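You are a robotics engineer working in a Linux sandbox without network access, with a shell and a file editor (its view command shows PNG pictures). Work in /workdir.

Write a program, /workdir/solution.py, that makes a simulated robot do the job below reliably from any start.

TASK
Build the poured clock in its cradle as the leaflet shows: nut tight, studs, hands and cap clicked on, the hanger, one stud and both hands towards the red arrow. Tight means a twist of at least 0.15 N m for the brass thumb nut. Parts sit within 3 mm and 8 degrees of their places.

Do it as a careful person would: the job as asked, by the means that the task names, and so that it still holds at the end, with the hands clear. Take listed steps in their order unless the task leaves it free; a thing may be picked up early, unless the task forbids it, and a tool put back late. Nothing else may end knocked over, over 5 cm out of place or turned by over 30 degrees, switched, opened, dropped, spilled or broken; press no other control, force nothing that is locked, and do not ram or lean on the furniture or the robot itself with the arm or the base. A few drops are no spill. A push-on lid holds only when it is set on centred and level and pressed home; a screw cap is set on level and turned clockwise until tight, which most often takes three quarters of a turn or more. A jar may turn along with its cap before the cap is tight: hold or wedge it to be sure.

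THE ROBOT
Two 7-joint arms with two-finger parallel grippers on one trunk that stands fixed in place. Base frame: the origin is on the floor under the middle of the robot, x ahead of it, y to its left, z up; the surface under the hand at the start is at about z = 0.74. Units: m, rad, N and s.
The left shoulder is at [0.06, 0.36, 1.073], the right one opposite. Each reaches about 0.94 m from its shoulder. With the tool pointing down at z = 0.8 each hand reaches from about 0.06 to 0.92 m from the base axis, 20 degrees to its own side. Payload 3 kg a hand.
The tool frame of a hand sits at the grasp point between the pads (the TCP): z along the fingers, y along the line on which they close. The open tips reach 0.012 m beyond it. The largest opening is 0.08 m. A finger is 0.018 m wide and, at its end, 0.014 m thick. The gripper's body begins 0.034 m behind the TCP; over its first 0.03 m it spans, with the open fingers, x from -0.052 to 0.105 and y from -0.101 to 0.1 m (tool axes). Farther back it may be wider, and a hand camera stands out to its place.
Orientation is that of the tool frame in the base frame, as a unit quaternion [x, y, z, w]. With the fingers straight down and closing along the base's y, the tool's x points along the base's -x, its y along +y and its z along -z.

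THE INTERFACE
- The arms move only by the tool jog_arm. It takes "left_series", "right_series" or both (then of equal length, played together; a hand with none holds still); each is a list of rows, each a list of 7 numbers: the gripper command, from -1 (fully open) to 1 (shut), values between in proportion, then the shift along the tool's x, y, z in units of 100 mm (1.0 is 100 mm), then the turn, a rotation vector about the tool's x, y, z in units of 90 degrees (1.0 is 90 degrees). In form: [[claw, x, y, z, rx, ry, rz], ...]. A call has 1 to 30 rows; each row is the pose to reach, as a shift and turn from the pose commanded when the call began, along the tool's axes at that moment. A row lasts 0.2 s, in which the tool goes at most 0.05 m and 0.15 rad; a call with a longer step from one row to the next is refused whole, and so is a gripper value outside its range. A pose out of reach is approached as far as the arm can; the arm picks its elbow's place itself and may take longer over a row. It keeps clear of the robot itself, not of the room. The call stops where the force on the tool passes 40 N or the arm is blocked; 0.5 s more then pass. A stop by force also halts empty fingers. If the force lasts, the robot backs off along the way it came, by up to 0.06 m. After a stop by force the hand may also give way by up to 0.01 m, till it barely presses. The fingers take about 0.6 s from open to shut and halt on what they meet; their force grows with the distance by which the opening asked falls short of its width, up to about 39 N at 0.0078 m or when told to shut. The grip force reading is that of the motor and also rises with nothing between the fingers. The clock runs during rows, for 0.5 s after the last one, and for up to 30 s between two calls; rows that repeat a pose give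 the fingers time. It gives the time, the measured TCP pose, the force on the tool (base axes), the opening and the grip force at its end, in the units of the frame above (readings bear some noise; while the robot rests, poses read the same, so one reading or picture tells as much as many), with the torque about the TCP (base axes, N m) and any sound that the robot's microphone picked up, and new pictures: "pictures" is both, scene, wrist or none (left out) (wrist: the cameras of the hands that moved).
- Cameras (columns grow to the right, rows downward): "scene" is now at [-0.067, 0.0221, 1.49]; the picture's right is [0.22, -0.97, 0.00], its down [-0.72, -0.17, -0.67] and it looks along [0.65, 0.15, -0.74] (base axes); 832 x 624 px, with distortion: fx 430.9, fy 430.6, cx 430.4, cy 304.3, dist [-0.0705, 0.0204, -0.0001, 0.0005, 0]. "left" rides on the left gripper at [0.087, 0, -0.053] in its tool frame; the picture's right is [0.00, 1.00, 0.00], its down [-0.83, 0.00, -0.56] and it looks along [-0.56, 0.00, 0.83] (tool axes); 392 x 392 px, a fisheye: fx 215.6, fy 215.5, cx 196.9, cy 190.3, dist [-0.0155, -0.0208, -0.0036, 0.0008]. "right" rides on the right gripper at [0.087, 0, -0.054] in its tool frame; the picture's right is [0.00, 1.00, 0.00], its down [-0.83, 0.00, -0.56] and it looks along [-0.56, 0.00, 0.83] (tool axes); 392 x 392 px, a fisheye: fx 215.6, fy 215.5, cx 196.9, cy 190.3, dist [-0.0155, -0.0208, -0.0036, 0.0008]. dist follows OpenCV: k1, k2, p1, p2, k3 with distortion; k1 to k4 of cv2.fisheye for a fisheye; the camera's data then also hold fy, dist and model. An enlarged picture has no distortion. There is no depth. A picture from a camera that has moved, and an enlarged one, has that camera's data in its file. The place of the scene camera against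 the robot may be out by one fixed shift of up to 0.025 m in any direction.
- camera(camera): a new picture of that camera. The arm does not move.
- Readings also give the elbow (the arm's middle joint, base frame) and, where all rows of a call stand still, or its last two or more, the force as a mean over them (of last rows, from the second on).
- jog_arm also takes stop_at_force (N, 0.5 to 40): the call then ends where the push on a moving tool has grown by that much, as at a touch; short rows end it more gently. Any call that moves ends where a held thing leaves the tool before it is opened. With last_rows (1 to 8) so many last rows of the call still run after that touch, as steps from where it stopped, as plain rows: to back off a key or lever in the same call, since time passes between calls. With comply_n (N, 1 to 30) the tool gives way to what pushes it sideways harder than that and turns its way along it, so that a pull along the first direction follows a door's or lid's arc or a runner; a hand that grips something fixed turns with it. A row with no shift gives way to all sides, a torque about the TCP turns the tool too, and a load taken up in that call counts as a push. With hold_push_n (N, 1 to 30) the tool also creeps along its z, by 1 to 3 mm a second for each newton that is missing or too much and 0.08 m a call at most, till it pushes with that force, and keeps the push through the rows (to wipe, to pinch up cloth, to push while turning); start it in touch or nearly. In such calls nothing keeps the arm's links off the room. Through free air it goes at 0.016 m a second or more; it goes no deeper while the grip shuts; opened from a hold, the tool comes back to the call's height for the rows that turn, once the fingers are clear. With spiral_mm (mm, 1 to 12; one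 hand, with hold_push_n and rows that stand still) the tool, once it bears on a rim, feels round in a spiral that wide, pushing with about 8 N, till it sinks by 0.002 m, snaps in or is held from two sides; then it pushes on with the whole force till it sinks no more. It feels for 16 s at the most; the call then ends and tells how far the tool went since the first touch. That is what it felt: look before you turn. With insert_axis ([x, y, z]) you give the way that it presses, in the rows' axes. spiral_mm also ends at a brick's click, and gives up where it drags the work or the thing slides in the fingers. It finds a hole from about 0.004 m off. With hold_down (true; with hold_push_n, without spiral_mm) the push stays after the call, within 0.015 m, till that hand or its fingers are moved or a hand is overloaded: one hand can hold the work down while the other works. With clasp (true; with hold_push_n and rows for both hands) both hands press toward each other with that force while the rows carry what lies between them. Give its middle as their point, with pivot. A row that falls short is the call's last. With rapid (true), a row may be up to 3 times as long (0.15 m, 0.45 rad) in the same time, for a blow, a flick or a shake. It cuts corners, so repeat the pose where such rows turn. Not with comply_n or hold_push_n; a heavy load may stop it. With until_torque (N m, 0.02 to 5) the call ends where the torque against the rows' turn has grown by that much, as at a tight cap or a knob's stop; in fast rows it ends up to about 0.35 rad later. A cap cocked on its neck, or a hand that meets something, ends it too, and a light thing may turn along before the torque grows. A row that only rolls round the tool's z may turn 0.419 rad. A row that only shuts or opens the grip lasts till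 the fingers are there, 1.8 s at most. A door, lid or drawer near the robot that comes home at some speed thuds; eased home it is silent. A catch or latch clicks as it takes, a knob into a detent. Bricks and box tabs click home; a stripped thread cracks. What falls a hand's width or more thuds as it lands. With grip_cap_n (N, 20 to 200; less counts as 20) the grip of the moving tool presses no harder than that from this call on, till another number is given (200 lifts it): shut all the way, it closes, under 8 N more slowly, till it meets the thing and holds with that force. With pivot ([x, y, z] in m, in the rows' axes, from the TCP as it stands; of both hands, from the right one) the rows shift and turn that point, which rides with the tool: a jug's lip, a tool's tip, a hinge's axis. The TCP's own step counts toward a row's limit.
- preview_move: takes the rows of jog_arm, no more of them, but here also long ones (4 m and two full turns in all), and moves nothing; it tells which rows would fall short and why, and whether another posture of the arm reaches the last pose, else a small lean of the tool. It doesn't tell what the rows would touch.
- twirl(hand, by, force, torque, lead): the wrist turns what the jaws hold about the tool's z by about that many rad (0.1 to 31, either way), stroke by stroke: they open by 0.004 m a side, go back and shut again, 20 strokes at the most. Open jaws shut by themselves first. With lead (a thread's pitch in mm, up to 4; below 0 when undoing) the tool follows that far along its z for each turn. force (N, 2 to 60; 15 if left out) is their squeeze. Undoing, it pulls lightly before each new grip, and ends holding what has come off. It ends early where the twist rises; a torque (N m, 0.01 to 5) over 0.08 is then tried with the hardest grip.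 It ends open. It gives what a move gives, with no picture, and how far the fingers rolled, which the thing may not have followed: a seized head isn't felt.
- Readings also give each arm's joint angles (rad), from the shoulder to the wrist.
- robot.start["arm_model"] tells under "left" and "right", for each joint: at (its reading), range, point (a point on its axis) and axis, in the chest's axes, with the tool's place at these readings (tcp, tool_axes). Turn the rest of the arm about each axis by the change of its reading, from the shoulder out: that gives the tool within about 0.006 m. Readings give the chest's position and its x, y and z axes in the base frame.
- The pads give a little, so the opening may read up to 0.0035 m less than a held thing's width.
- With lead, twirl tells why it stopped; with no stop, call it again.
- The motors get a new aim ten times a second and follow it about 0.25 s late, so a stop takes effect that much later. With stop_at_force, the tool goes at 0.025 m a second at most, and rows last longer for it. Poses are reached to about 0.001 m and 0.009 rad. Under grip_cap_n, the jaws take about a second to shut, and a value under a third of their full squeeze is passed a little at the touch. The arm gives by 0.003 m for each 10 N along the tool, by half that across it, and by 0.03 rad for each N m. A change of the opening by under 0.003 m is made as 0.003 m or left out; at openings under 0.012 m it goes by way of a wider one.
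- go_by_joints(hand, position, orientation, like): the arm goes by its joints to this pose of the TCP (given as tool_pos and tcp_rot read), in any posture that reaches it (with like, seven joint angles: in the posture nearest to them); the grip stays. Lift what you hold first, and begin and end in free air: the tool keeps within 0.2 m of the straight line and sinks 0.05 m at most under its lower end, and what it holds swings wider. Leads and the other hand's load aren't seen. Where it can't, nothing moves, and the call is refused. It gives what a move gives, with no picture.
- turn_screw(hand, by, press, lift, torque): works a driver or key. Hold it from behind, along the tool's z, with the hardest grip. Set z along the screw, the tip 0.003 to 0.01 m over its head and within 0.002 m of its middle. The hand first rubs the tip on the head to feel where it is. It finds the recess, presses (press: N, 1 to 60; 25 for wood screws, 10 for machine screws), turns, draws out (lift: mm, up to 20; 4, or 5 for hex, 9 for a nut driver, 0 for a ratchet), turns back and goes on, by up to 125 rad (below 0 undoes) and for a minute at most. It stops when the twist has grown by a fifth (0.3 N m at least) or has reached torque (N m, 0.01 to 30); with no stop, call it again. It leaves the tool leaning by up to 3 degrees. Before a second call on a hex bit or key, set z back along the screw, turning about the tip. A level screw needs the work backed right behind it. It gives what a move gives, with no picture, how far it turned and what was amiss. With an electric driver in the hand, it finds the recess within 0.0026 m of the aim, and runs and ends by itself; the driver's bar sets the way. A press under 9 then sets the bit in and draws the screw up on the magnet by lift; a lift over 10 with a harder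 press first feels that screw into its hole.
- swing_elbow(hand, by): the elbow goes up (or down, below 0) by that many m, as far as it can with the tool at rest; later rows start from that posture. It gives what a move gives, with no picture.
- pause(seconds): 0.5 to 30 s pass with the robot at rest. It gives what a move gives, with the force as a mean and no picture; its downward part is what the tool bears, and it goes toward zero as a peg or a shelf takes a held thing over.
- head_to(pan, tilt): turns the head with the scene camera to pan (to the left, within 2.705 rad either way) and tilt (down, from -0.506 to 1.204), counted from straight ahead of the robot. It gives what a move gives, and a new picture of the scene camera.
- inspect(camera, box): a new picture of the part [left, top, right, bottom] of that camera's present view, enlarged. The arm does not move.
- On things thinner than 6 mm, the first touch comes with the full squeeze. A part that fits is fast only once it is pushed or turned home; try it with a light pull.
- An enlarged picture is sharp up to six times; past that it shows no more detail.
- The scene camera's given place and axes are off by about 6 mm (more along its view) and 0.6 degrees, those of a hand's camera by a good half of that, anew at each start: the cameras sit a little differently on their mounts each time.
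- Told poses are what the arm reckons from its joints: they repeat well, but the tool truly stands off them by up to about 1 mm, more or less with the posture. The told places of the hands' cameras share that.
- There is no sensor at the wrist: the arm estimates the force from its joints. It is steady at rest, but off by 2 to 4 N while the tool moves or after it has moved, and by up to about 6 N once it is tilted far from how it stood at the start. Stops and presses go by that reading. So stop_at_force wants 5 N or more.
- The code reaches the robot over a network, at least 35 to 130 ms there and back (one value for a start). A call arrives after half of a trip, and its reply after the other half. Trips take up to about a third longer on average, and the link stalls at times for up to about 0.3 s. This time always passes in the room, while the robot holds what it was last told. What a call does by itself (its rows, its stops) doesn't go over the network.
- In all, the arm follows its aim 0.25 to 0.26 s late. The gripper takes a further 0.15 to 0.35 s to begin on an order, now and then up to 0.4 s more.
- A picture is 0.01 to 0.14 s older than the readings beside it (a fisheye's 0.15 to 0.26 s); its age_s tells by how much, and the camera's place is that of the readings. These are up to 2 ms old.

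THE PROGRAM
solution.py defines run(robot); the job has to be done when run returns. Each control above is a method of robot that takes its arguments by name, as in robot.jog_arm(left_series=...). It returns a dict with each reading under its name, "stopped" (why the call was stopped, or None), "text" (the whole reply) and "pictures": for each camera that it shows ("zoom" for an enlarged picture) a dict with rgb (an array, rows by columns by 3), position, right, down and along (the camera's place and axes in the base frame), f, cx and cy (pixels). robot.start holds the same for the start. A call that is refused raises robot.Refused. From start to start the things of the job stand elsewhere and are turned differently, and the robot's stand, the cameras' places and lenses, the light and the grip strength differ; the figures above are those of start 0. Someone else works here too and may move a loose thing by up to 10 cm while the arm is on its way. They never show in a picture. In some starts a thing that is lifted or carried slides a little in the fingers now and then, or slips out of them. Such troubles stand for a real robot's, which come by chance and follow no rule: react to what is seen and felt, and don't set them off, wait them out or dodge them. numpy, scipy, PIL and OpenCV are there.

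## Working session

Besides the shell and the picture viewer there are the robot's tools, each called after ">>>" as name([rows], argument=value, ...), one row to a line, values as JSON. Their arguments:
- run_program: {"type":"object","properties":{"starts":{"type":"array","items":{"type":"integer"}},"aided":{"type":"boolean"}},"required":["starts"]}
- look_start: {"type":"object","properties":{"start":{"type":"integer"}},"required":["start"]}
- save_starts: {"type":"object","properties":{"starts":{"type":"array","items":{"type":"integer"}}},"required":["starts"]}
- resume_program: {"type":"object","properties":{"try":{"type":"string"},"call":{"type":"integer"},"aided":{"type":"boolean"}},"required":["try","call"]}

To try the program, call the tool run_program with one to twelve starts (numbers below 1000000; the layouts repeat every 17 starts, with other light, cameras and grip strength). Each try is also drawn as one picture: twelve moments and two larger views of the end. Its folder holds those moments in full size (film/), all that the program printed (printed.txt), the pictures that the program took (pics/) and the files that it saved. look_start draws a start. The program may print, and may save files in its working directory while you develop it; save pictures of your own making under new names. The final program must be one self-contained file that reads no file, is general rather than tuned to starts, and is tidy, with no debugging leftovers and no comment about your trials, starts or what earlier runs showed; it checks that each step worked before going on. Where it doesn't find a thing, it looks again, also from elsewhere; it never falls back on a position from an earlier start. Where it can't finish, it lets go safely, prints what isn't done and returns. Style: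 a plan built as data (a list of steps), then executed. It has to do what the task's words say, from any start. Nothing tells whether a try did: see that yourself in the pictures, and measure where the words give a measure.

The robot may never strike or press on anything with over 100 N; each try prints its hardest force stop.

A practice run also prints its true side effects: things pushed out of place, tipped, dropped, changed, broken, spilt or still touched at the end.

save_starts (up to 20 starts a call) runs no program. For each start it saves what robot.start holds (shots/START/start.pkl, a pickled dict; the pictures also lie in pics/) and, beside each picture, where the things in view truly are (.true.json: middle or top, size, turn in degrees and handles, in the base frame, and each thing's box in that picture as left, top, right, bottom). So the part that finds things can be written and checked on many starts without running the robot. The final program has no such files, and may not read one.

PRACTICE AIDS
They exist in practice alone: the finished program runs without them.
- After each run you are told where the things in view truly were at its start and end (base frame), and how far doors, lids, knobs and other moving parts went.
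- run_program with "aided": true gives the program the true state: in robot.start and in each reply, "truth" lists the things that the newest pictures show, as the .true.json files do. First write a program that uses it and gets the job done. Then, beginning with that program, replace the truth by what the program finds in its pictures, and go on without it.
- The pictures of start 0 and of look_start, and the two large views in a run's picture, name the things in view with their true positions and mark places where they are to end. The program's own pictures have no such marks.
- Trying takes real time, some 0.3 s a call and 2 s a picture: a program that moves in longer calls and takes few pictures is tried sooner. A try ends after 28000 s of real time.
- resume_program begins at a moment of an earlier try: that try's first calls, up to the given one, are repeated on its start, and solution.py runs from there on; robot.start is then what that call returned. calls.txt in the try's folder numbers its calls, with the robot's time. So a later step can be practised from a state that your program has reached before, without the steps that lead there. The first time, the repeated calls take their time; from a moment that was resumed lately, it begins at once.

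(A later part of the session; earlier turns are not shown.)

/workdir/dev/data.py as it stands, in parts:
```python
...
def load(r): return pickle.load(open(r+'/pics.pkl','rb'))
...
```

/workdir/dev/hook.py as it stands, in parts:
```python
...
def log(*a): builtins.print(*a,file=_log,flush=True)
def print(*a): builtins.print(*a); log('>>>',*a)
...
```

```bash
cd /workdir; cat > dev/lg <<'E'
#!/bin/bash
# lg RUN [from-pattern] : compact log
d=$(ls -d /workdir/runs/*$1* | tail -1)
grep -v "travel<\|rise<\|grip<\|let_go<" $d/log.txt | sed 's/stopped in row [0-9]* ([a-z]* hand): the force on the tool changed.*/TOUCH/; s/  */ /g; s/\[ /[/g' | cut -c1-${W:-170}
E
chmod +x dev/lg; dev/lg 033_start4 | sed -n 4,175p
```

```text
 route 0.1s left cost 0.55 mid [0. 0. 10.] pick [396.3 -166.8 754.5] hd -60 ln 0 rl -0 place [709.3 38.5 811.6] hd -1 ln 0 rl 0
 obs2 sight<pick s0.86 [396.3 -166.2 740.3] yaw 0.0 tilt 0.1 d[0.1 0.6 0.1] || nut[397, -166, 744]y65t0 yellow[640, -185, 759]y0t0
 obs3 sight<pick s0.80 [397.2 -165.8 739.7] yaw 0.0 tilt 0.1 d[0.8 0.4 -0.6] || nut[397, -166, 744]y65t0 yellow[640, -185, 759]y0t0
97 184s lower<pick l [397.3 -166.4 762.4] hd -60 ln 0 rl 0 F[1. 0. 1.] w32.6 
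98 186s lower<pick l [397.1 -166.1 755. ] hd -60 ln 0 rl 0 F[-0. 1. 1.] w32.6 
 obs4 check_load<sight s0.82 [0.1 0.2 15.5] yaw 180.0 tilt 179.6 d[-0.1 0.2 0.2]
 obs5 sight<insert s0.71 [709.8 38.4 792. ] yaw -166.4 tilt 0.0 d[0.5 -0.1 0.2] || face[710, 39, 789]y-8t0 movement[701, 37, 794]y-166t0
 obs6 check_load<sight s0.76 [0.1 0.3 15.4] yaw 180.0 tilt 179.0 d[-0. 0.1 -0.1]
 obs7 sight<insert s0.67 [710. 39.6 791. ] yaw -166.4 tilt 0.1 d[0.2 1.3 -1.1] || face[710, 39, 789]y-8t0 movement[701, 37, 794]y-166t0
105 199s insert<bring l [710.2 39.8 834.9] hd -1 ln 1 rl 0 F[0. 0. 1.] w21.4 
106 203s lower<insert l [710.4 39.6 811.4] hd -1 ln 1 rl -0 F[-0. 2. 1.] w21.4 
107 222s screw<fit_nut l [709.2 39.8 811. ] hd 177 ln -1 rl -0 F[-1. 1. 1.] w34.7 rolled 6.301 M[-0.13, -0.01, -0.08]
108 224s lower<screw l [710. 39.9 806.5] hd 177 ln -0 rl -0 F[-1. -1. -1.] w34.7 
109 252s screw<fit_nut l [708.8 40.7 805.7] hd 176 ln -0 rl -0 F[1. 1. -1.] w34.9 rolled 6.301 M[-0.07, 0.03, -0.04]
110 253s lower<screw l [710.3 40.6 806. ] hd 176 ln -0 rl -0 F[-1. 0. 0.] w34.9 
111 282s screw<fit_nut l [708.7 40.3 806. ] hd 175 ln 0 rl 0 F[-1. 1. -2.] w34.9 rolled 6.301 M[-0.11, -0.16, -0.02]
112 283s lower<screw l [709.7 40.9 805.9] hd 175 ln 0 rl -0 F[1. 2. -0.] w34.9 
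113 311s screw<fit_nut l [709.2 40.2 805.8] hd 174 ln 0 rl -0 F[0. -0. -1.] w34.9 rolled 6.301 M[0.09, -0.05, 0.02]
 obs8 read_skew<_ s0.94 [710. 40.1 785.6] yaw -166.4 tilt 0.1 d[0.8 1.6 -0.3] || face[710, 40, 789]y-11t0 nut[709, 40, 798]y129t0
 skew -24.0 (clock yaw -166.4)
124 329s lower<align_face l [710.6 40. 808. ] hd -45 ln -0 rl 0 F[-1. 1. -1.] w69.8 
125 331s lower<align_face l [710.5 39.9 803.6] hd -45 ln 0 rl 0 F[-1. 0. -0.] w69.8 TOUCH
126 335s align_face<fit_nut l [711.4 39.6 803.5] hd -7 ln 0 rl 0 F[1. 1. 4.] w69.8 
 obs10 read_skew<_ s0.95 [709.6 39. 785.7] yaw -166.4 tilt 0.0 d[0.4 0.5 -0.2] || face[709, 39, 789]y19t0 movement[701, 38, 794]y-167t0
 skew 6.0 (clock yaw -166.4)
135 347s lower<align_face l [710.1 39.3 808.6] hd -23 ln -0 rl 0 F[1. 1. 1.] w69.8 
136 349s lower<align_face l [710.5 38.7 803.6] hd -23 ln -0 rl 0 F[-0. 1. 1.] w69.8 TOUCH
137 350s align_face<fit_nut l [711.4 38.9 803.5] hd -30 ln -0 rl -0 F[0. 1. 4.] w69.8 
 obs12 read_skew<_ s0.95 [710.2 39.7 785.5] yaw -166.4 tilt 0.0 d[1. 1.3 -0.3] || face[710, 40, 789]y15t0 nut[709, 40, 798]y130t0
 skew 1.5 (clock yaw -166.4)
 obs14 locate_nut<screw s0.72 [709.2 40.3 741.4] yaw -166.4 tilt 0.0 d[-0.1 1.9 -0.5] || cradle[694, 36, 763]y-166t0 face[710, 40, 789]y15t0
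150 366s lower<screw l [709.4 39.7 814.5] hd -26 ln -0 rl 0 F[-0. 0. 1.] w32.9 
151 368s lower<screw l [709.3 39.9 806.1] hd -26 ln 0 rl 0 F[-1. -1. 1.] w32.9 
152 388s screw<fit_nut l [708.7 40.7 806.4] hd 152 ln 0 rl -0 F[0. 0. -2.] w34.7 rolled 6.301 M[0.04, -0.04, -0.03]
153 389s lower<screw l [708.7 40.7 806.4] hd 152 ln 0 rl -0 F[0. 0. -2.] w34.7 
154 418s screw<fit_nut l [707.8 40.8 805.4] hd 151 ln 0 rl 0 F[0. 1. -1.] w34.6 rolled 6.301 M[-0.07, 0.04, -0.03]
155 419s lower<screw l [708.9 40.8 806.4] hd 151 ln 0 rl 0 F[-0. -1. 0.] w34.6 
156 441s screw<fit_nut l [709.1 40.7 806.5] hd -53 ln 0 rl -0 F[-0. 1. -1.] w34.2 the twist at the wrist rose to the torque asked for rolled 0.192 M[-0.14, -0.03, -0.01]
157 442s lower<screw l [709. 39.4 806.5] hd -53 ln 0 rl -0 F[-0. 1. -1.] w34.2 
158 454s screw<fit_nut l [708.7 39.7 806.6] hd -62 ln 0 rl -0 F[-0. -0. 1.] w33.3 the twist at the wrist rose to the torque asked for rolled 0.035 M[0.09, -0.03, -0.05]
 obs16 locate_nut<fit_nut s0.73 [708.5 40.2 739.9] yaw -166.4 tilt 0.0 d[-0.8 1.8 -2. ] || cradle[694, 36, 763]y-166t0 face[709, 39, 789]y16t0
 obs18 read_skew<_ s0.94 [708.9 39.1 785.5] yaw -166.4 tilt 0.1 d[-0.3 0.7 -0.4] || face[709, 39, 789]y16t0 nut[709, 40, 796]y107t0
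 skew 2.5 (clock yaw -166.4)
=== step 4 at call 169 real 362s: stud clicked in at 12 o'clock
 survey fac:[715 39] stu:[666 -358],[819 -306],[707 -240],[699 38],[734 -280] yel:[622 -187] whi:[623 -247] cap:[618 15],[683 -170]
 obs20 identify<measure s0.88 [709.7 -238.9 755.4] yaw -0.0 tilt 0.1 d[3. 1.2 1. ] || stud[711, -239, 756]y-168t0 stud[739, -278, 756]y-159t0
 route 0.4s right cost 0.08 mid [0. 0. 9.] pick [709.7 -238.8 767.8] hd 15 ln 0 rl -0 place [640.8 18.7 806.5] hd 31 ln 0 rl 0
 obs22 sight<pick s0.93 [711. -240.5 755.5] yaw 0.0 tilt 0.1 d[1.3 -1.7 0.1] || stud[711, -239, 756]y-168t0 stud[739, -278, 756]y-159t0
 obs23 sight<pick s0.78 [710.2 -239. 755.1] yaw 0.0 tilt 0.0 d[-0.8 1.5 -0.4] || stud[711, -239, 756]y-168t0 stud[739, -278, 756]y-159t0
184 498s lower<pick r [710.2 -239.1 777.1] hd 15 ln 0 rl 0 F[-1. 0. 1.] w23.2 
185 500s lower<pick r [710.3 -239.2 768.1] hd 15 ln 0 rl 0 F[2. 0. 1.] w23.2 
 obs24 check_load<sight s0.57 [0.1 0.2 12.9] yaw -180.0 tilt 180.0 d[-0.1 0.2 -0.2]
 obs25 sight<insert s0.81 [640.6 19.7 791.7] yaw -163.9 tilt 0.0 d[-0.1 1. -0.2] || stud[640, 19, 816]y-72t0 movement[700, 38, 794]y-165t0
 obs26 check_load<sight s0.56 [0.2 0.2 12.8] yaw -180.0 tilt 178.6 d[0.1 -0. -0.1]
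 obs27 sight<insert s0.81 [640.3 20.6 791.7] yaw -163.9 tilt 0.0 d[-0.4 0.9 0. ] || stud[641, 20, 804]y-152t0 movement[700, 38, 794]y-165t0
192 513s insert<bring r [640.6 20.6 811.6] hd 31 ln 1 rl -0 F[-0. -0. 1.] w11.5 
193 515s lower<insert r [640.8 21.1 807. ] hd 31 ln 1 rl -0 F[-1. -1. 5.] w11.5 
 obs28 glance<click_on s0.68 [641.6 21.9 793.5] yaw -163.9 tilt 0.1 d[1.3 1.2 1. ] || stud[641, 21, 795]y-152t0 movement[701, 38, 794]y-166t0
202 538s lower<press l [687.1 34.5 815.9] hd -74 ln 0 rl -3 F[-1. 1. 1.] w79.9 
203 540s lower<press l [687.3 34.9 811.1] hd -74 ln -0 rl -3 F[-1. -0. 4.] w79.9 
204 541s press<click_on l [687.5 34.6 810.7] hd -74 ln -0 rl -4 F[-2. 0. 8.] w79.9 
205 542s press<click_on l [687.5 34.6 810.4] hd -74 ln -0 rl -4 F[-2. 0. 11.] w79.9 
206 543s press<click_on l [687.5 34.5 810. ] hd -74 ln -0 rl -4 F[-2. 1. 15.] w79.9 
207 544s press<click_on l [687.4 34.2 809.4] hd -74 ln -0 rl -4 F[-3. 2. 18.] w79.9 
208 545s press<click_on l [687.5 34.3 808.8] hd -74 ln -0 rl -4 F[-5. 4. 22.] w79.9 snap
 obs29 glance<click_on s0.72 [641.2 21.7 792.2] yaw -163.9 tilt 0.1 d[0.9 1. -0.3] || stud[641, 21, 794]y-154t0 movement[701, 38, 794]y-166t0
=== step 5 at call 211 real 434s: stud clicked in at 3 o'clock
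 survey fac:[716 40] stu:[670 -357],[701 39],[737 -280],[823 -306] yel:[623 -186] whi:[625 -247] cap:[619 15],[685 -170]
 obs30 identify<measure s0.86 [669.6 -356.5 755.5] yaw -0.0 tilt 0.1 d[-0.5 0.9 1.1] || stud[671, -357, 756]y-48t0 stud[739, -278, 756]y-159t0
 route 0.4s right cost 0.23 mid [2. 0. 9.] pick [670.8 -356.5 767.9] hd -0 ln -5 rl -0 place [690.5 107.6 806.7] hd 31 ln -5 rl 0
 obs32 sight<pick s0.91 [670.7 -358.4 755.5] yaw -0.0 tilt 0.2 d[1.1 -1.9 -0. ] || stud[671, -357, 756]y-48t0 stud[739, -278, 756]y-159t0
 obs33 sight<pick s0.69 [670.3 -356.8 754.5] yaw 0.0 tilt 0.1 d[-0.4 1.6 -1. ] || stud[671, -357, 756]y-48t0 stud[739, -278, 756]y-159t0
227 579s lower<pick r [671.3 -356.6 776.1] hd 0 ln -5 rl 0 F[0. 0. 1.] w22.5 
228 581s lower<pick r [671.5 -356.6 767.7] hd 0 ln -5 rl 0 F[1. -1. 3.] w22.5 
 obs34 check_load<sight s0.62 [2.3 0.2 12.5] yaw -180.0 tilt 174.7 d[-0.1 0.2 -0.5]
 obs35 sight<insert s0.81 [690.7 108.4 791.6] yaw 106.1 tilt 0.0 d[1.2 1.4 -0.3] || stud[690, 108, 817]y63t0 nut[709, 40, 796]y106t0
 obs36 check_load<sight s0.51 [2.4 0.2 12.3] yaw -180.0 tilt 176.8 d[0.1 0.1 -0.1]
 obs37 check_load<sight s0.51 [1.7 0.2 12.7] yaw -180.0 tilt 179.2 d[-0.6 0. 0.3]
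>>> stud clicked in at 3 o'clock: the stud has shifted in the fingers
237 602s lower<recover r [450.7 0.1 760.4] hd 43 ln 0 rl -0 F[1. 0. 1.] w11.5 
 survey fac:[716 40] stu:[737 -279],[701 38],[822 -306],[446 -2] yel:[623 -186] whi:[625 -247] cap:[619 15],[685 -169]
 obs38 identify<measure s0.85 [448.6 -2.3 746. ] yaw -0.0 tilt 0.1 d[2.1 -0.3 0.6] || stud[449, -1, 747]y-5t0 stud[641, 21, 794]y-154t0
 route 0.3s left cost 0.08 mid [0. 0. 9.] pick [448.6 -2.3 758.8] hd -45 ln -0 rl 0 place [689.5 107. 806.5] hd -29 ln 0 rl 0
 obs40 sight<pick s0.91 [448. -1.4 746. ] yaw 0.0 tilt 0.1 d[-0.6 0.9 -0. ] || stud[449, -1, 747]y-5t0 stud[641, 21, 794]y-154t0
 obs41 sight<pick s0.88 [448.5 -0.5 745.7] yaw 0.0 tilt 0.2 d[0.5 0.8 -0.3] || stud[449, -1, 747]y-5t0 stud[641, 21, 794]y-154t0
259 654s lower<pick l [448.3 -0.6 766.6] hd -45 ln -0 rl 0 F[-1. 0. -1.] w22.7 
260 656s lower<pick l [447.9 -0.7 759.1] hd -45 ln -0 rl 0 F[-1. -3. 1.] w22.7 
 obs42 check_load<sight s0.63 [-0.1 0.3 13.6] yaw 180.0 tilt 179.1 d[0.1 0.3 0.1]
 obs43 sight<insert s0.81 [689.9 107.6 792.5] yaw 106.1 tilt 0.0 d[0.5 0.7 0.6] || stud[690, 107, 817]y91t1 nut[709, 40, 796]y106t0
 obs44 check_load<sight s0.60 [-0. 0.3 13.6] yaw 180.0 tilt 178.6 d[0.1 -0. -0. ]
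 obs45 sight<insert s0.68 [690.5 108.6 791.9] yaw 106.1 tilt 0.0 d[0.6 1. -0.6] || stud[690, 106, 805]y12t1 nut[709, 40, 796]y106t0
267 669s insert<bring l [690.4 108. 812.9] hd -29 ln 1 rl 0 F[-1. 1. 0.] w11.5 
268 671s lower<insert l [690.9 108.1 806.8] hd -29 ln 1 rl 0 F[-0. 1. 2.] w11.5 TOUCH
 obs46 glance<click_on s0.60 [690.5 108.5 793.5] yaw 106.1 tilt 0.0 d[-0. -0.1 0.9] || stud[691, 108, 795]y11t0 nut[709, 40, 796]y106t0
277 694s lower<press r [703.5 63. 814.7] hd 16 ln -0 rl 3 F[0. 0. 2.] w79.7 
278 696s lower<press r [704. 63.2 812.5] hd 16 ln -0 rl 3 F[0. -0. 1.] w79.7 TOUCH
279 697s press<click_on r [704.5 63.6 812.1] hd 16 ln -0 rl 3 F[-0. -2. 5.] w79.7 
280 698s press<click_on r [704.9 63.4 811.9] hd 16 ln -0 rl 4 F[-1. -2. 8.] w79.9 
281 698s press<click_on r [704.8 63.7 811.1] hd 16 ln -0 rl 4 F[-1. -1. 10.] w79.9 
282 700s press<click_on r [705. 63.8 810.9] hd 16 ln -1 rl 4 F[-3. -3. 15.] w79.7 
283 700s press<click_on r [705.2 63.6 810.7] hd 17 ln -1 rl 4 F[-4. -3. 18.] w79.7 
284 701s press<click_on r [705.4 63.6 810.6] hd 17 ln -1 rl 5 F[-3. -3. 20.] w79.7 
285 702s press<click_on r [705.2 63.3 809.6] hd 17 ln -1 rl 5 F[-4. -2. 24.] w79.9 snap
 obs47 glance<click_on s0.64 [690. 108.3 792.5] yaw 106.1 tilt 0.1 d[-0.5 -0.3 -0.1] || stud[691, 108, 794]y17t0 nut[709, 40, 796]y107t0
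=== step 6 at call 288 real 578s: stud clicked in at 6 o'clock
 survey fac:[716 39] stu:[735 -279],[819 -305],[700 37] yel:[623 -186] whi:[624 -247] cap:[619 15],[684 -170]
 obs48 identify<measure s0.89 [737.6 -277.7 755.4] yaw 0.0 tilt 0.1 d[2.2 0.8 1. ] || stud[739, -278, 756]y-159t0 stud[824, -305, 756]y-143t0
 route 0.4s right cost 1.16 mid [4. 0. 10.] pick [738.8 -277.4 769.4] hd 15 ln -15 rl -0 place [778.8 58.9 808.2] hd 31 ln -15 rl 0
 obs50 sight<pick s0.90 [738.9 -279.7 755.2] yaw 0.0 tilt 0.1 d[1.4 -2. -0.2] || stud[739, -278, 756]y-159t0 stud[824, -305, 756]y-143t0
 obs51 sight<pick s0.64 [738.2 -277.9 754.6] yaw -0.0 tilt 0.0 d[-0.7 1.8 -0.6] || stud[739, -278, 756]y-159t0 stud[824, -305, 756]y-143t0
303 737s lower<pick r [739.5 -277.6 778.1] hd 15 ln -15 rl -0 F[1. 0. 1.] w23.4 
304 739s lower<pick r [739.4 -277.7 769.7] hd 15 ln -15 rl -0 F[2. -0. 2.] w23.4 
 obs52 check_load<sight s0.63 [5.4 0.2 14.2] yaw -180.0 tilt 165.3 d[0. 0.2 -0.3]
 obs53 sight<insert s0.80 [778.2 58.1 791.7] yaw 16.1 tilt 0.0 d[0.4 -0.2 -0.2] || stud[779, 59, 817]y-109t0 nut[709, 40, 796]y107t0
 obs54 check_load<sight s0.53 [5.5 0.2 14.2] yaw -180.0 tilt 165.2 d[0. 0. -0.1]
 obs55 check_load<sight s0.53 [5.5 0.2 14.1] yaw -180.0 tilt 165.1 d[0.1 0. -0.1]
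>>> stud clicked in at 6 o'clock: the stud has shifted in the fingers
313 758s lower<recover r [450.5 0.8 760.7] hd 42 ln -0 rl 0 F[-0. -1. 3.] w11.3 
 survey fac:[716 39] stu:[702 38],[822 -306],[451 4] yel:[623 -186] whi:[624 -247] cap:[619 15],[685 -170]
 obs56 identify<measure s0.91 [453.2 2.3 746.2] yaw -153.8 tilt 90.1 d[1.8 -1.7 0.8] || stud[455, 3, 747]y-143t90 stud[641, 21, 794]y-153t0
 route 1.3s none
 route 2.1s none
 route 0.5s right cost 0.01 mid [0. 0. 8.] pick [456.7 4.9 754.4] hd 37 ln 0 rl 0 place [450. 0. 756.5] hd 30 ln 0 rl 0
 obs58 sight<pick s0.84 [453.6 0.9 747.4] yaw -147.7 tilt 90.5 d[0.4 -1.4 1.2] || stud[455, 3, 747]y-143t90 stud[641, 21, 794]y-153t0
 obs59 sight<pick s0.70 [452.5 2. 747.1] yaw -142.4 tilt 90.7 d[-1.1 1.1 -0.3] || stud[455, 3, 747]y-143t90 stud[641, 21, 794]y-153t0
335 813s lower<pick r [456.5 4.4 763.4] hd 37 ln 0 rl 0 F[1. 0. 1.] w23.2 
336 815s lower<pick r [456.3 4.7 755.6] hd 37 ln 0 rl 0 F[1. 0. 1.] w23.2 
 obs60 check_load<put_down s0.55 [4.9 0.3 8.5] yaw -0.0 tilt 89.1 d[0.3 0.3 0. ]
 obs61 check_load<put_down s0.60 [5.5 0.3 7.9] yaw -0.0 tilt 86.4 d[0.8 0.3 -0.6]
341 820s lower<put_down r [450.8 -0.5 765.2] hd 30 ln -4 rl -0 F[1. 0. 1.] w11.2 
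342 822s lower<put_down r [450.5 0.6 756.9] hd 30 ln -3 rl -0 F[0. 0. 2.] w11.2 
 survey fac:[716 39] stu:[701 38],[820 -306],[446 2] yel:[623 -186] whi:[624 -247] cap:[619 15],[684 -170]
 obs62 identify<measure s0.91 [447.1 0.6 746.5] yaw -153.9 tilt 90.1 d[0.6 -1.4 1.1] || stud[449, 1, 747]y-150t90 stud[641, 21, 794]y-153t0
 route 1.3s none
 route 2.0s none
 route 0.4s right cost 0.01 mid [0. 0. 8.] pick [450.9 2.7 754.4] hd 30 ln 0 rl 0 place [450. 0. 756.5] hd 30 ln 0 rl 0
 obs64 sight<pick s0.85 [447.3 -0.2 747.2] yaw -154.3 tilt 90.5 d[0.3 -0.8 0.7] || stud[449, 1, 747]y-150t90 stud[641, 21, 794]y-153t0
 obs65 sight<pick s0.69 [446.5 0.8 746.9] yaw -150.8 tilt 90.7 d[-0.8 1. -0.4] || stud[449, 1, 747]y-150t90 stud[641, 21, 794]y-153t0
363 876s lower<pick r [450.6 2.8 762.8] hd 30 ln -0 rl 0 F[0. 0. 1.] w23.2 
364 878s lower<pick r [449.9 2.9 755. ] hd 30 ln -0 rl 0 F[1. -0. 1.] w23.2 
 obs66 check_load<put_down s0.56 [4.3 0.2 8.2] yaw -0.1 tilt 89.1 d[0.3 0.2 0.1]
369 883s lower<put_down r [450. -0.6 764.6] hd 30 ln -1 rl -0 F[0. 1. 1.] w11.3 
370 885s lower<put_down r [449.9 0.2 757.2] hd 30 ln -1 rl -0 F[0. -0. 1.] w11.3 
 survey fac:[716 39] stu:[820 -306],[701 39],[450 -6] yel:[623 -186] whi:[624 -247] cap:[619 15],[684 -170]
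 obs67 identify<measure s0.91 [450.4 -9.2 747.4] yaw 23.7 tilt 89.9 d[-0.1 -3.2 2. ] || stud[452, -7, 747]y-149t90 stud[641, 21, 794]y-153t0
 route 1.5s none
 route 2.2s none
 route 0.5s right cost 0.01 mid [0. 0. 8.] pick [454.1 -7. 754.4] hd 31 ln -0 rl -0 place [450. 0. 756.5] hd 30 ln 0 rl 0
 obs69 sight<pick s0.83 [450.9 -9.2 747.5] yaw -153.2 tilt 90.3 d[0.5 -0. 0.2] || stud[452, -7, 747]y-149t90 stud[641, 21, 794]y-153t0
 obs70 sight<pick s0.71 [449.9 -8. 747.2] yaw -146.9 tilt 90.5 d[-1. 1.2 -0.3] || stud[452, -7, 747]y-149t90 stud[641, 21, 794]y-153t0
389 926s lower<pick r [453.4 -5.8 763.5] hd 30 ln -0 rl -0 F[-0. 1. 1.] w22.5 
390 928s lower<pick r [453.6 -5.8 755.5] hd 30 ln -0 rl -0 F[-0. 1. 1.] w22.5 
 obs71 check_load<put_down s0.53 [4.5 0.2 8.4] yaw -0.2 tilt 89.1 d[0.3 0.2 0.1]
 obs72 check_load<put_down s0.59 [5.2 0.2 7.6] yaw -0.1 tilt 86.3 d[1. 0.2 -0.7]
395 933s lower<put_down r [449.8 0.5 764.4] hd 30 ln -3 rl 0 F[0. 0. 1.] w11.3 
396 935s lower<put_down r [450.8 0.4 756.7] hd 30 ln -4 rl -0 F[-0. 0. 2.] w11.3 
 survey fac:[716 39] stu:[820 -306],[700 38],[449 -2] yel:[623 -186] whi:[624 -247] cap:[619 15],[684 -170]
 obs73 identify<measure s0.91 [449.9 -4.8 747. ] yaw 19.6 tilt 89.8 d[0.4 -2.8 1.6] || stud[451, -2, 747]y-150t90 stud[641, 21, 794]y-153t0
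 route 1.4s none
 route 2.1s none
 route 0.5s right cost 0.01 mid [0. 0. 8.] pick [453.6 -2.7 754.4] hd 30 ln -0 rl -0 place [450. 0. 756.5] hd 30 ln 0 rl 0
 obs75 sight<pick s0.83 [450.6 -4.8 747.4] yaw -149.1 tilt 90.2 d[0.7 0.1 0.4] || stud[451, -2, 747]y-150t90 stud[641, 21, 794]y-153t0
 obs76 sight<pick s0.61 [449.7 -3.6 746.7] yaw -146.5 tilt 90.4 d[-0.9 1.2 -0.7] || stud[451, -2, 747]y-150t90 stud[641, 21, 794]y-153t0
415 976s lower<pick r [453.2 -1. 762.5] hd 30 ln -0 rl -0 F[0. 0. 2.] w22.7 
416 978s lower<pick r [453.6 -1.2 754.9] hd 30 ln -0 rl -0 F[-0. 1. 1.] w22.7 
 obs77 check_load<put_down s0.51 [4.9 0.1 7.8] yaw -0.1 tilt 89.2 d[0.3 0.1 -0.3]
 obs78 check_load<put_down s0.58 [5.6 0.2 7. ] yaw -0.0 tilt 86.2 d[1. 0.2 -1.1]
421 983s lower<put_down r [450.5 0.2 764.1] hd 30 ln -4 rl 0 F[0. -0. 1.] w11.3 
422 985s lower<put_down r [450.2 0.7 755.9] hd 30 ln -4 rl -0 F[1. -0. 1.] w11.3 
>>> stud clicked in at 6 o'clock: the stud does not come within reach of its place
>>> Not done: stud clicked in at 6 o'clock; stud clicked in at 9 o'clock; yellow hand clicked on, to the arrow; white hand clicked on, to the arrow; cap clicked on
=== end at call 428 real 809s
```

```bash
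cd /workdir; dev/ob 033_start4 "[50,51,52,53,54,36,28,29,60,66,58,59]" 4 400
```

```text
(no output)
```

View /tmp/m.png

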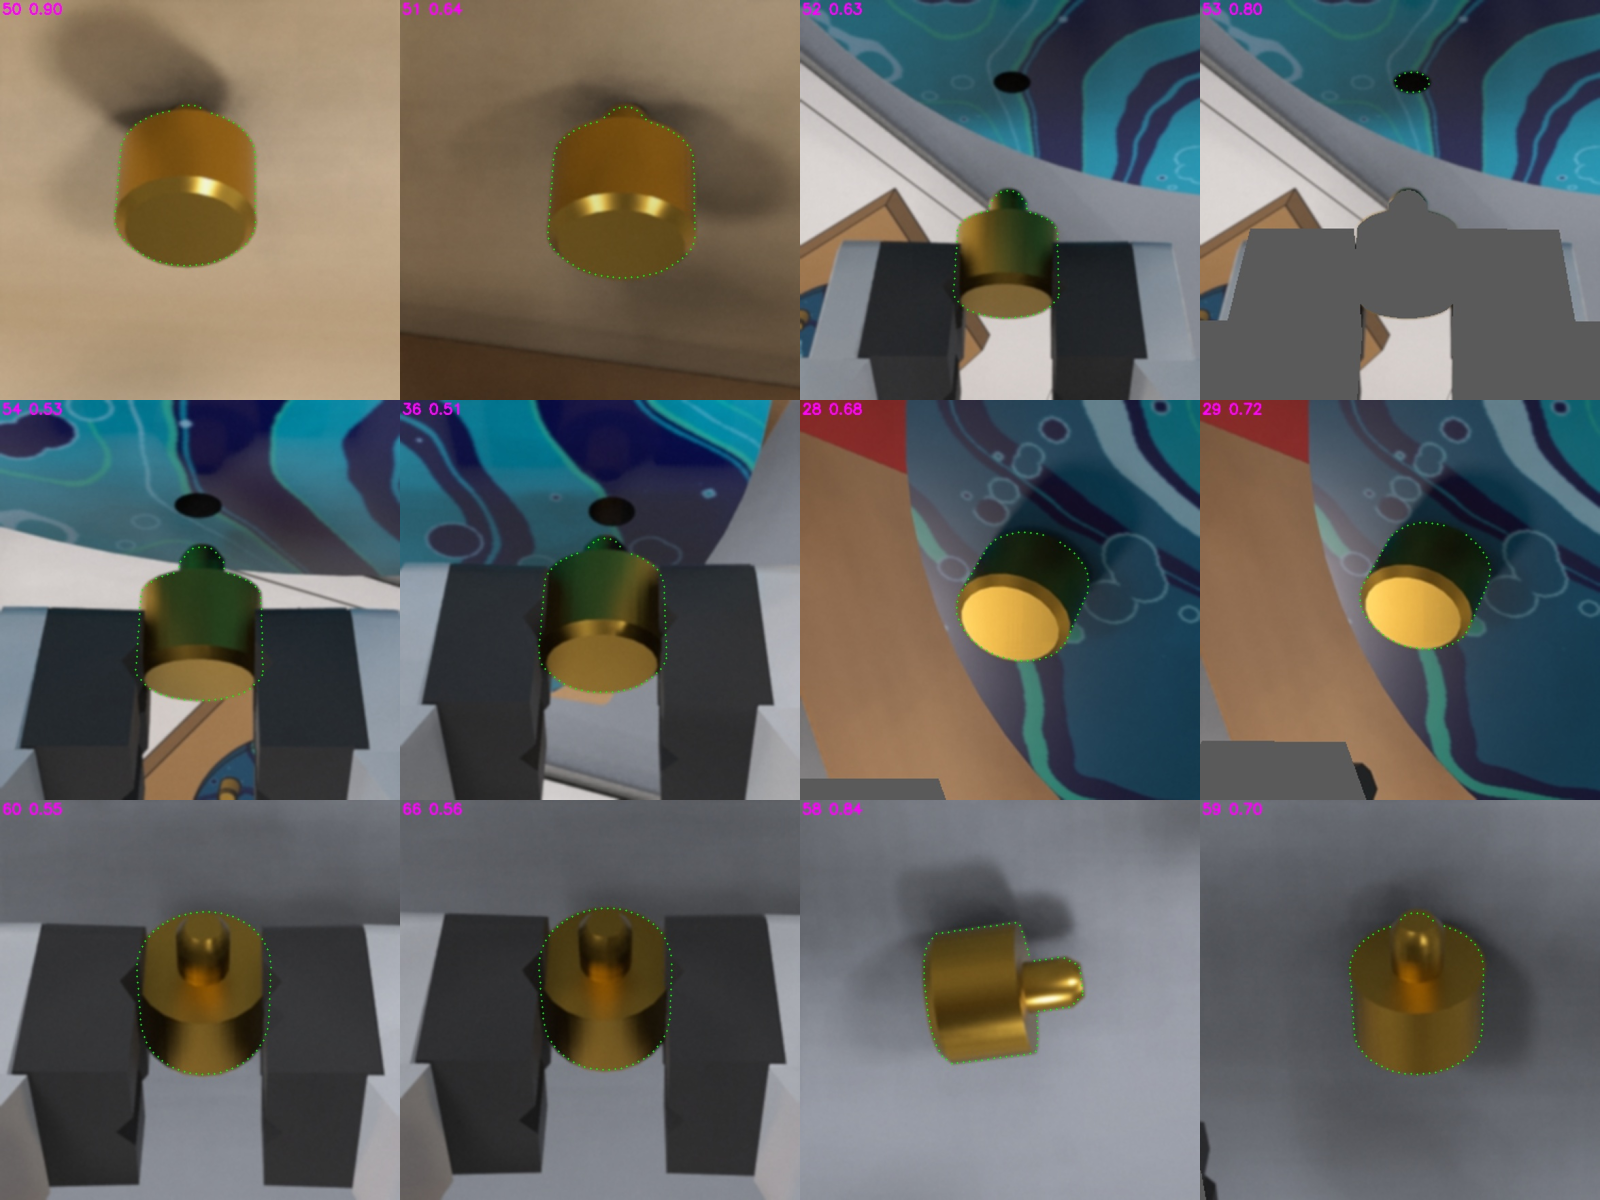

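```bash
cd /workdir; ls shots | tr '\n' ' '; ls shots/1/pics; python3 - <<'E'
import json,glob
for t in json.load(open(glob.glob('/workdir/shots/1/pics/*scene*.true.json')[0])) if isinstance(json.load(open(glob.glob('/workdir/shots/1/pics/*scene*.true.json')[0])),list) else [json.load(open(glob.glob('/workdir/shots/1/pics/*scene*.true.json')[0]))]: print(str(t)[:260])
E
cat dev/t13.py | head -30; cat dev/data.py | head -30
```

```text
0 1 10 11 12 13 14 15 16 2 3 4 5 6 7 8 9 000_left.json
000_left.png
000_left.true.json
000_right.json
000_right.png
000_right.true.json
000_scene.json
000_scene.png
000_scene.true.json
{'time_s': 0.0, 'things': [{'name': 'clock cradle', 'centre': [0.645, 0.154, 0.763], 'size': [0.2, 0.23, 0.046], 'yaw': -64.0, 'tilt': 0, 'foot_top_z': [0.74, 0.786], 'box': [362, 236, 475, 327]}, {'name': 'black clock movement', 'centre': [0.381, 0.334, 0.764
from cal import *
import time
exec(src('e_survey.py'))
DBG=[]
KEY={'movement':'movement','face':'poured','nut':'nut','stud':'stud','yellow hand':'yellow','white hand':'white','cap':'cap'}
def origin(kind,t):
    c=np.array(t['centre']); d=level((t['yaw']+90)*DEG)
    return {'movement':c-9*MM*d-24*MM*UP,'face':c-3*MM*UP,'stud':c-1.6*MM*UP,'yellow hand':c-17.5*MM*d-2*MM*UP,'white hand':c-26.5*MM*d-2*MM*UP,'cradle':c-15*MM*d-23*MM*UP}.get(kind,c-4.5*MM*UP)
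if __name__=='__main__':
  ims=[]
  for r in RUNS:
    P=load(r); T=P[4]['all']; t0=time.time(); S=Survey([View(P[5]),View(P[6])]); dt=time.time()-t0
    t=[t for t in T if 'cradle' in t['name']][0]
    out=f'{num(r)} {dt:.1f}s '
    S.cradle=(S.things['cradle']+[None])[0]
    if S.cradle is None: print(out,'NO CRADLE'); continue
    e0=(S.cradle.at-origin('cradle',t))*1000; out+=f"cradle {e0[:2].round()} {wrap(S.cradle.yaw-(t['yaw']+90)*DEG)/DEG:.1f}"
    for kind,key in KEY.items():
        ts=[t for t in T if key in t['name']]
        out+=f' |{kind[:3]}'+('' if len(ts)==len(S.things[kind]) else f' N={len(S.things[kind])}!!!')
        for t in ts:
            if S.things[kind]:
                p=min(S.things[kind],key=lambda p:norm((p.at-origin(kind,t))[:2]-e0[:2]*MM)); e=((p.at-origin(kind,t))*1000-e0*[1,1,0]).round().astype(int)
                out+=' %d,%d,%d'%tuple(e)+(f" y{wrap(p.yaw-(t['yaw']+90)*DEG)/DEG:.0f}" if 'hand' in kind else '')
    print(out,np.array(sorted(DBG))); DBG.clear()
    im=cv2.applyColorMap(np.clip((S.ground-0.735)*8000,0,255).astype(np.uint8),cv2.COLORMAP_TURBO)[...,::-1].copy()
    for k in PARTS:
        for p in S.things[k]: cv2.circle(im,tuple(int(c) for c in cells(p.at))[::-1],int(PARTS[k].width*500),(255,255,255),2)
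    ims.append(cv2.resize(im[::-1,::-1],None,fx=.4,fy=.4,interpolation=cv2.INTER_AREA))
  ims+=[0*ims[0]]*(15-len(ims))
import pickle, glob, re
RUNS=sorted(glob.glob('/workdir/runs/025_*')+glob.glob('/workdir/runs/026_*'),key=lambda s:int(s.split('start')[1]))
def load(r): return pickle.load(open(r+'/pics.pkl','rb'))
def num(r): return int(r.split('start')[1])
```

```bash
cd /workdir; ls; wc -l src/*
```

```text
dev
pics
runs
shots
solution.py
src
start0
  101 src/a_base.py
  157 src/b_vision.py
  114 src/c_parts.py
  269 src/d_arm.py
  165 src/e_survey.py
   82 src/f_plan.py
  658 src/g_job.py
 1546 total
```

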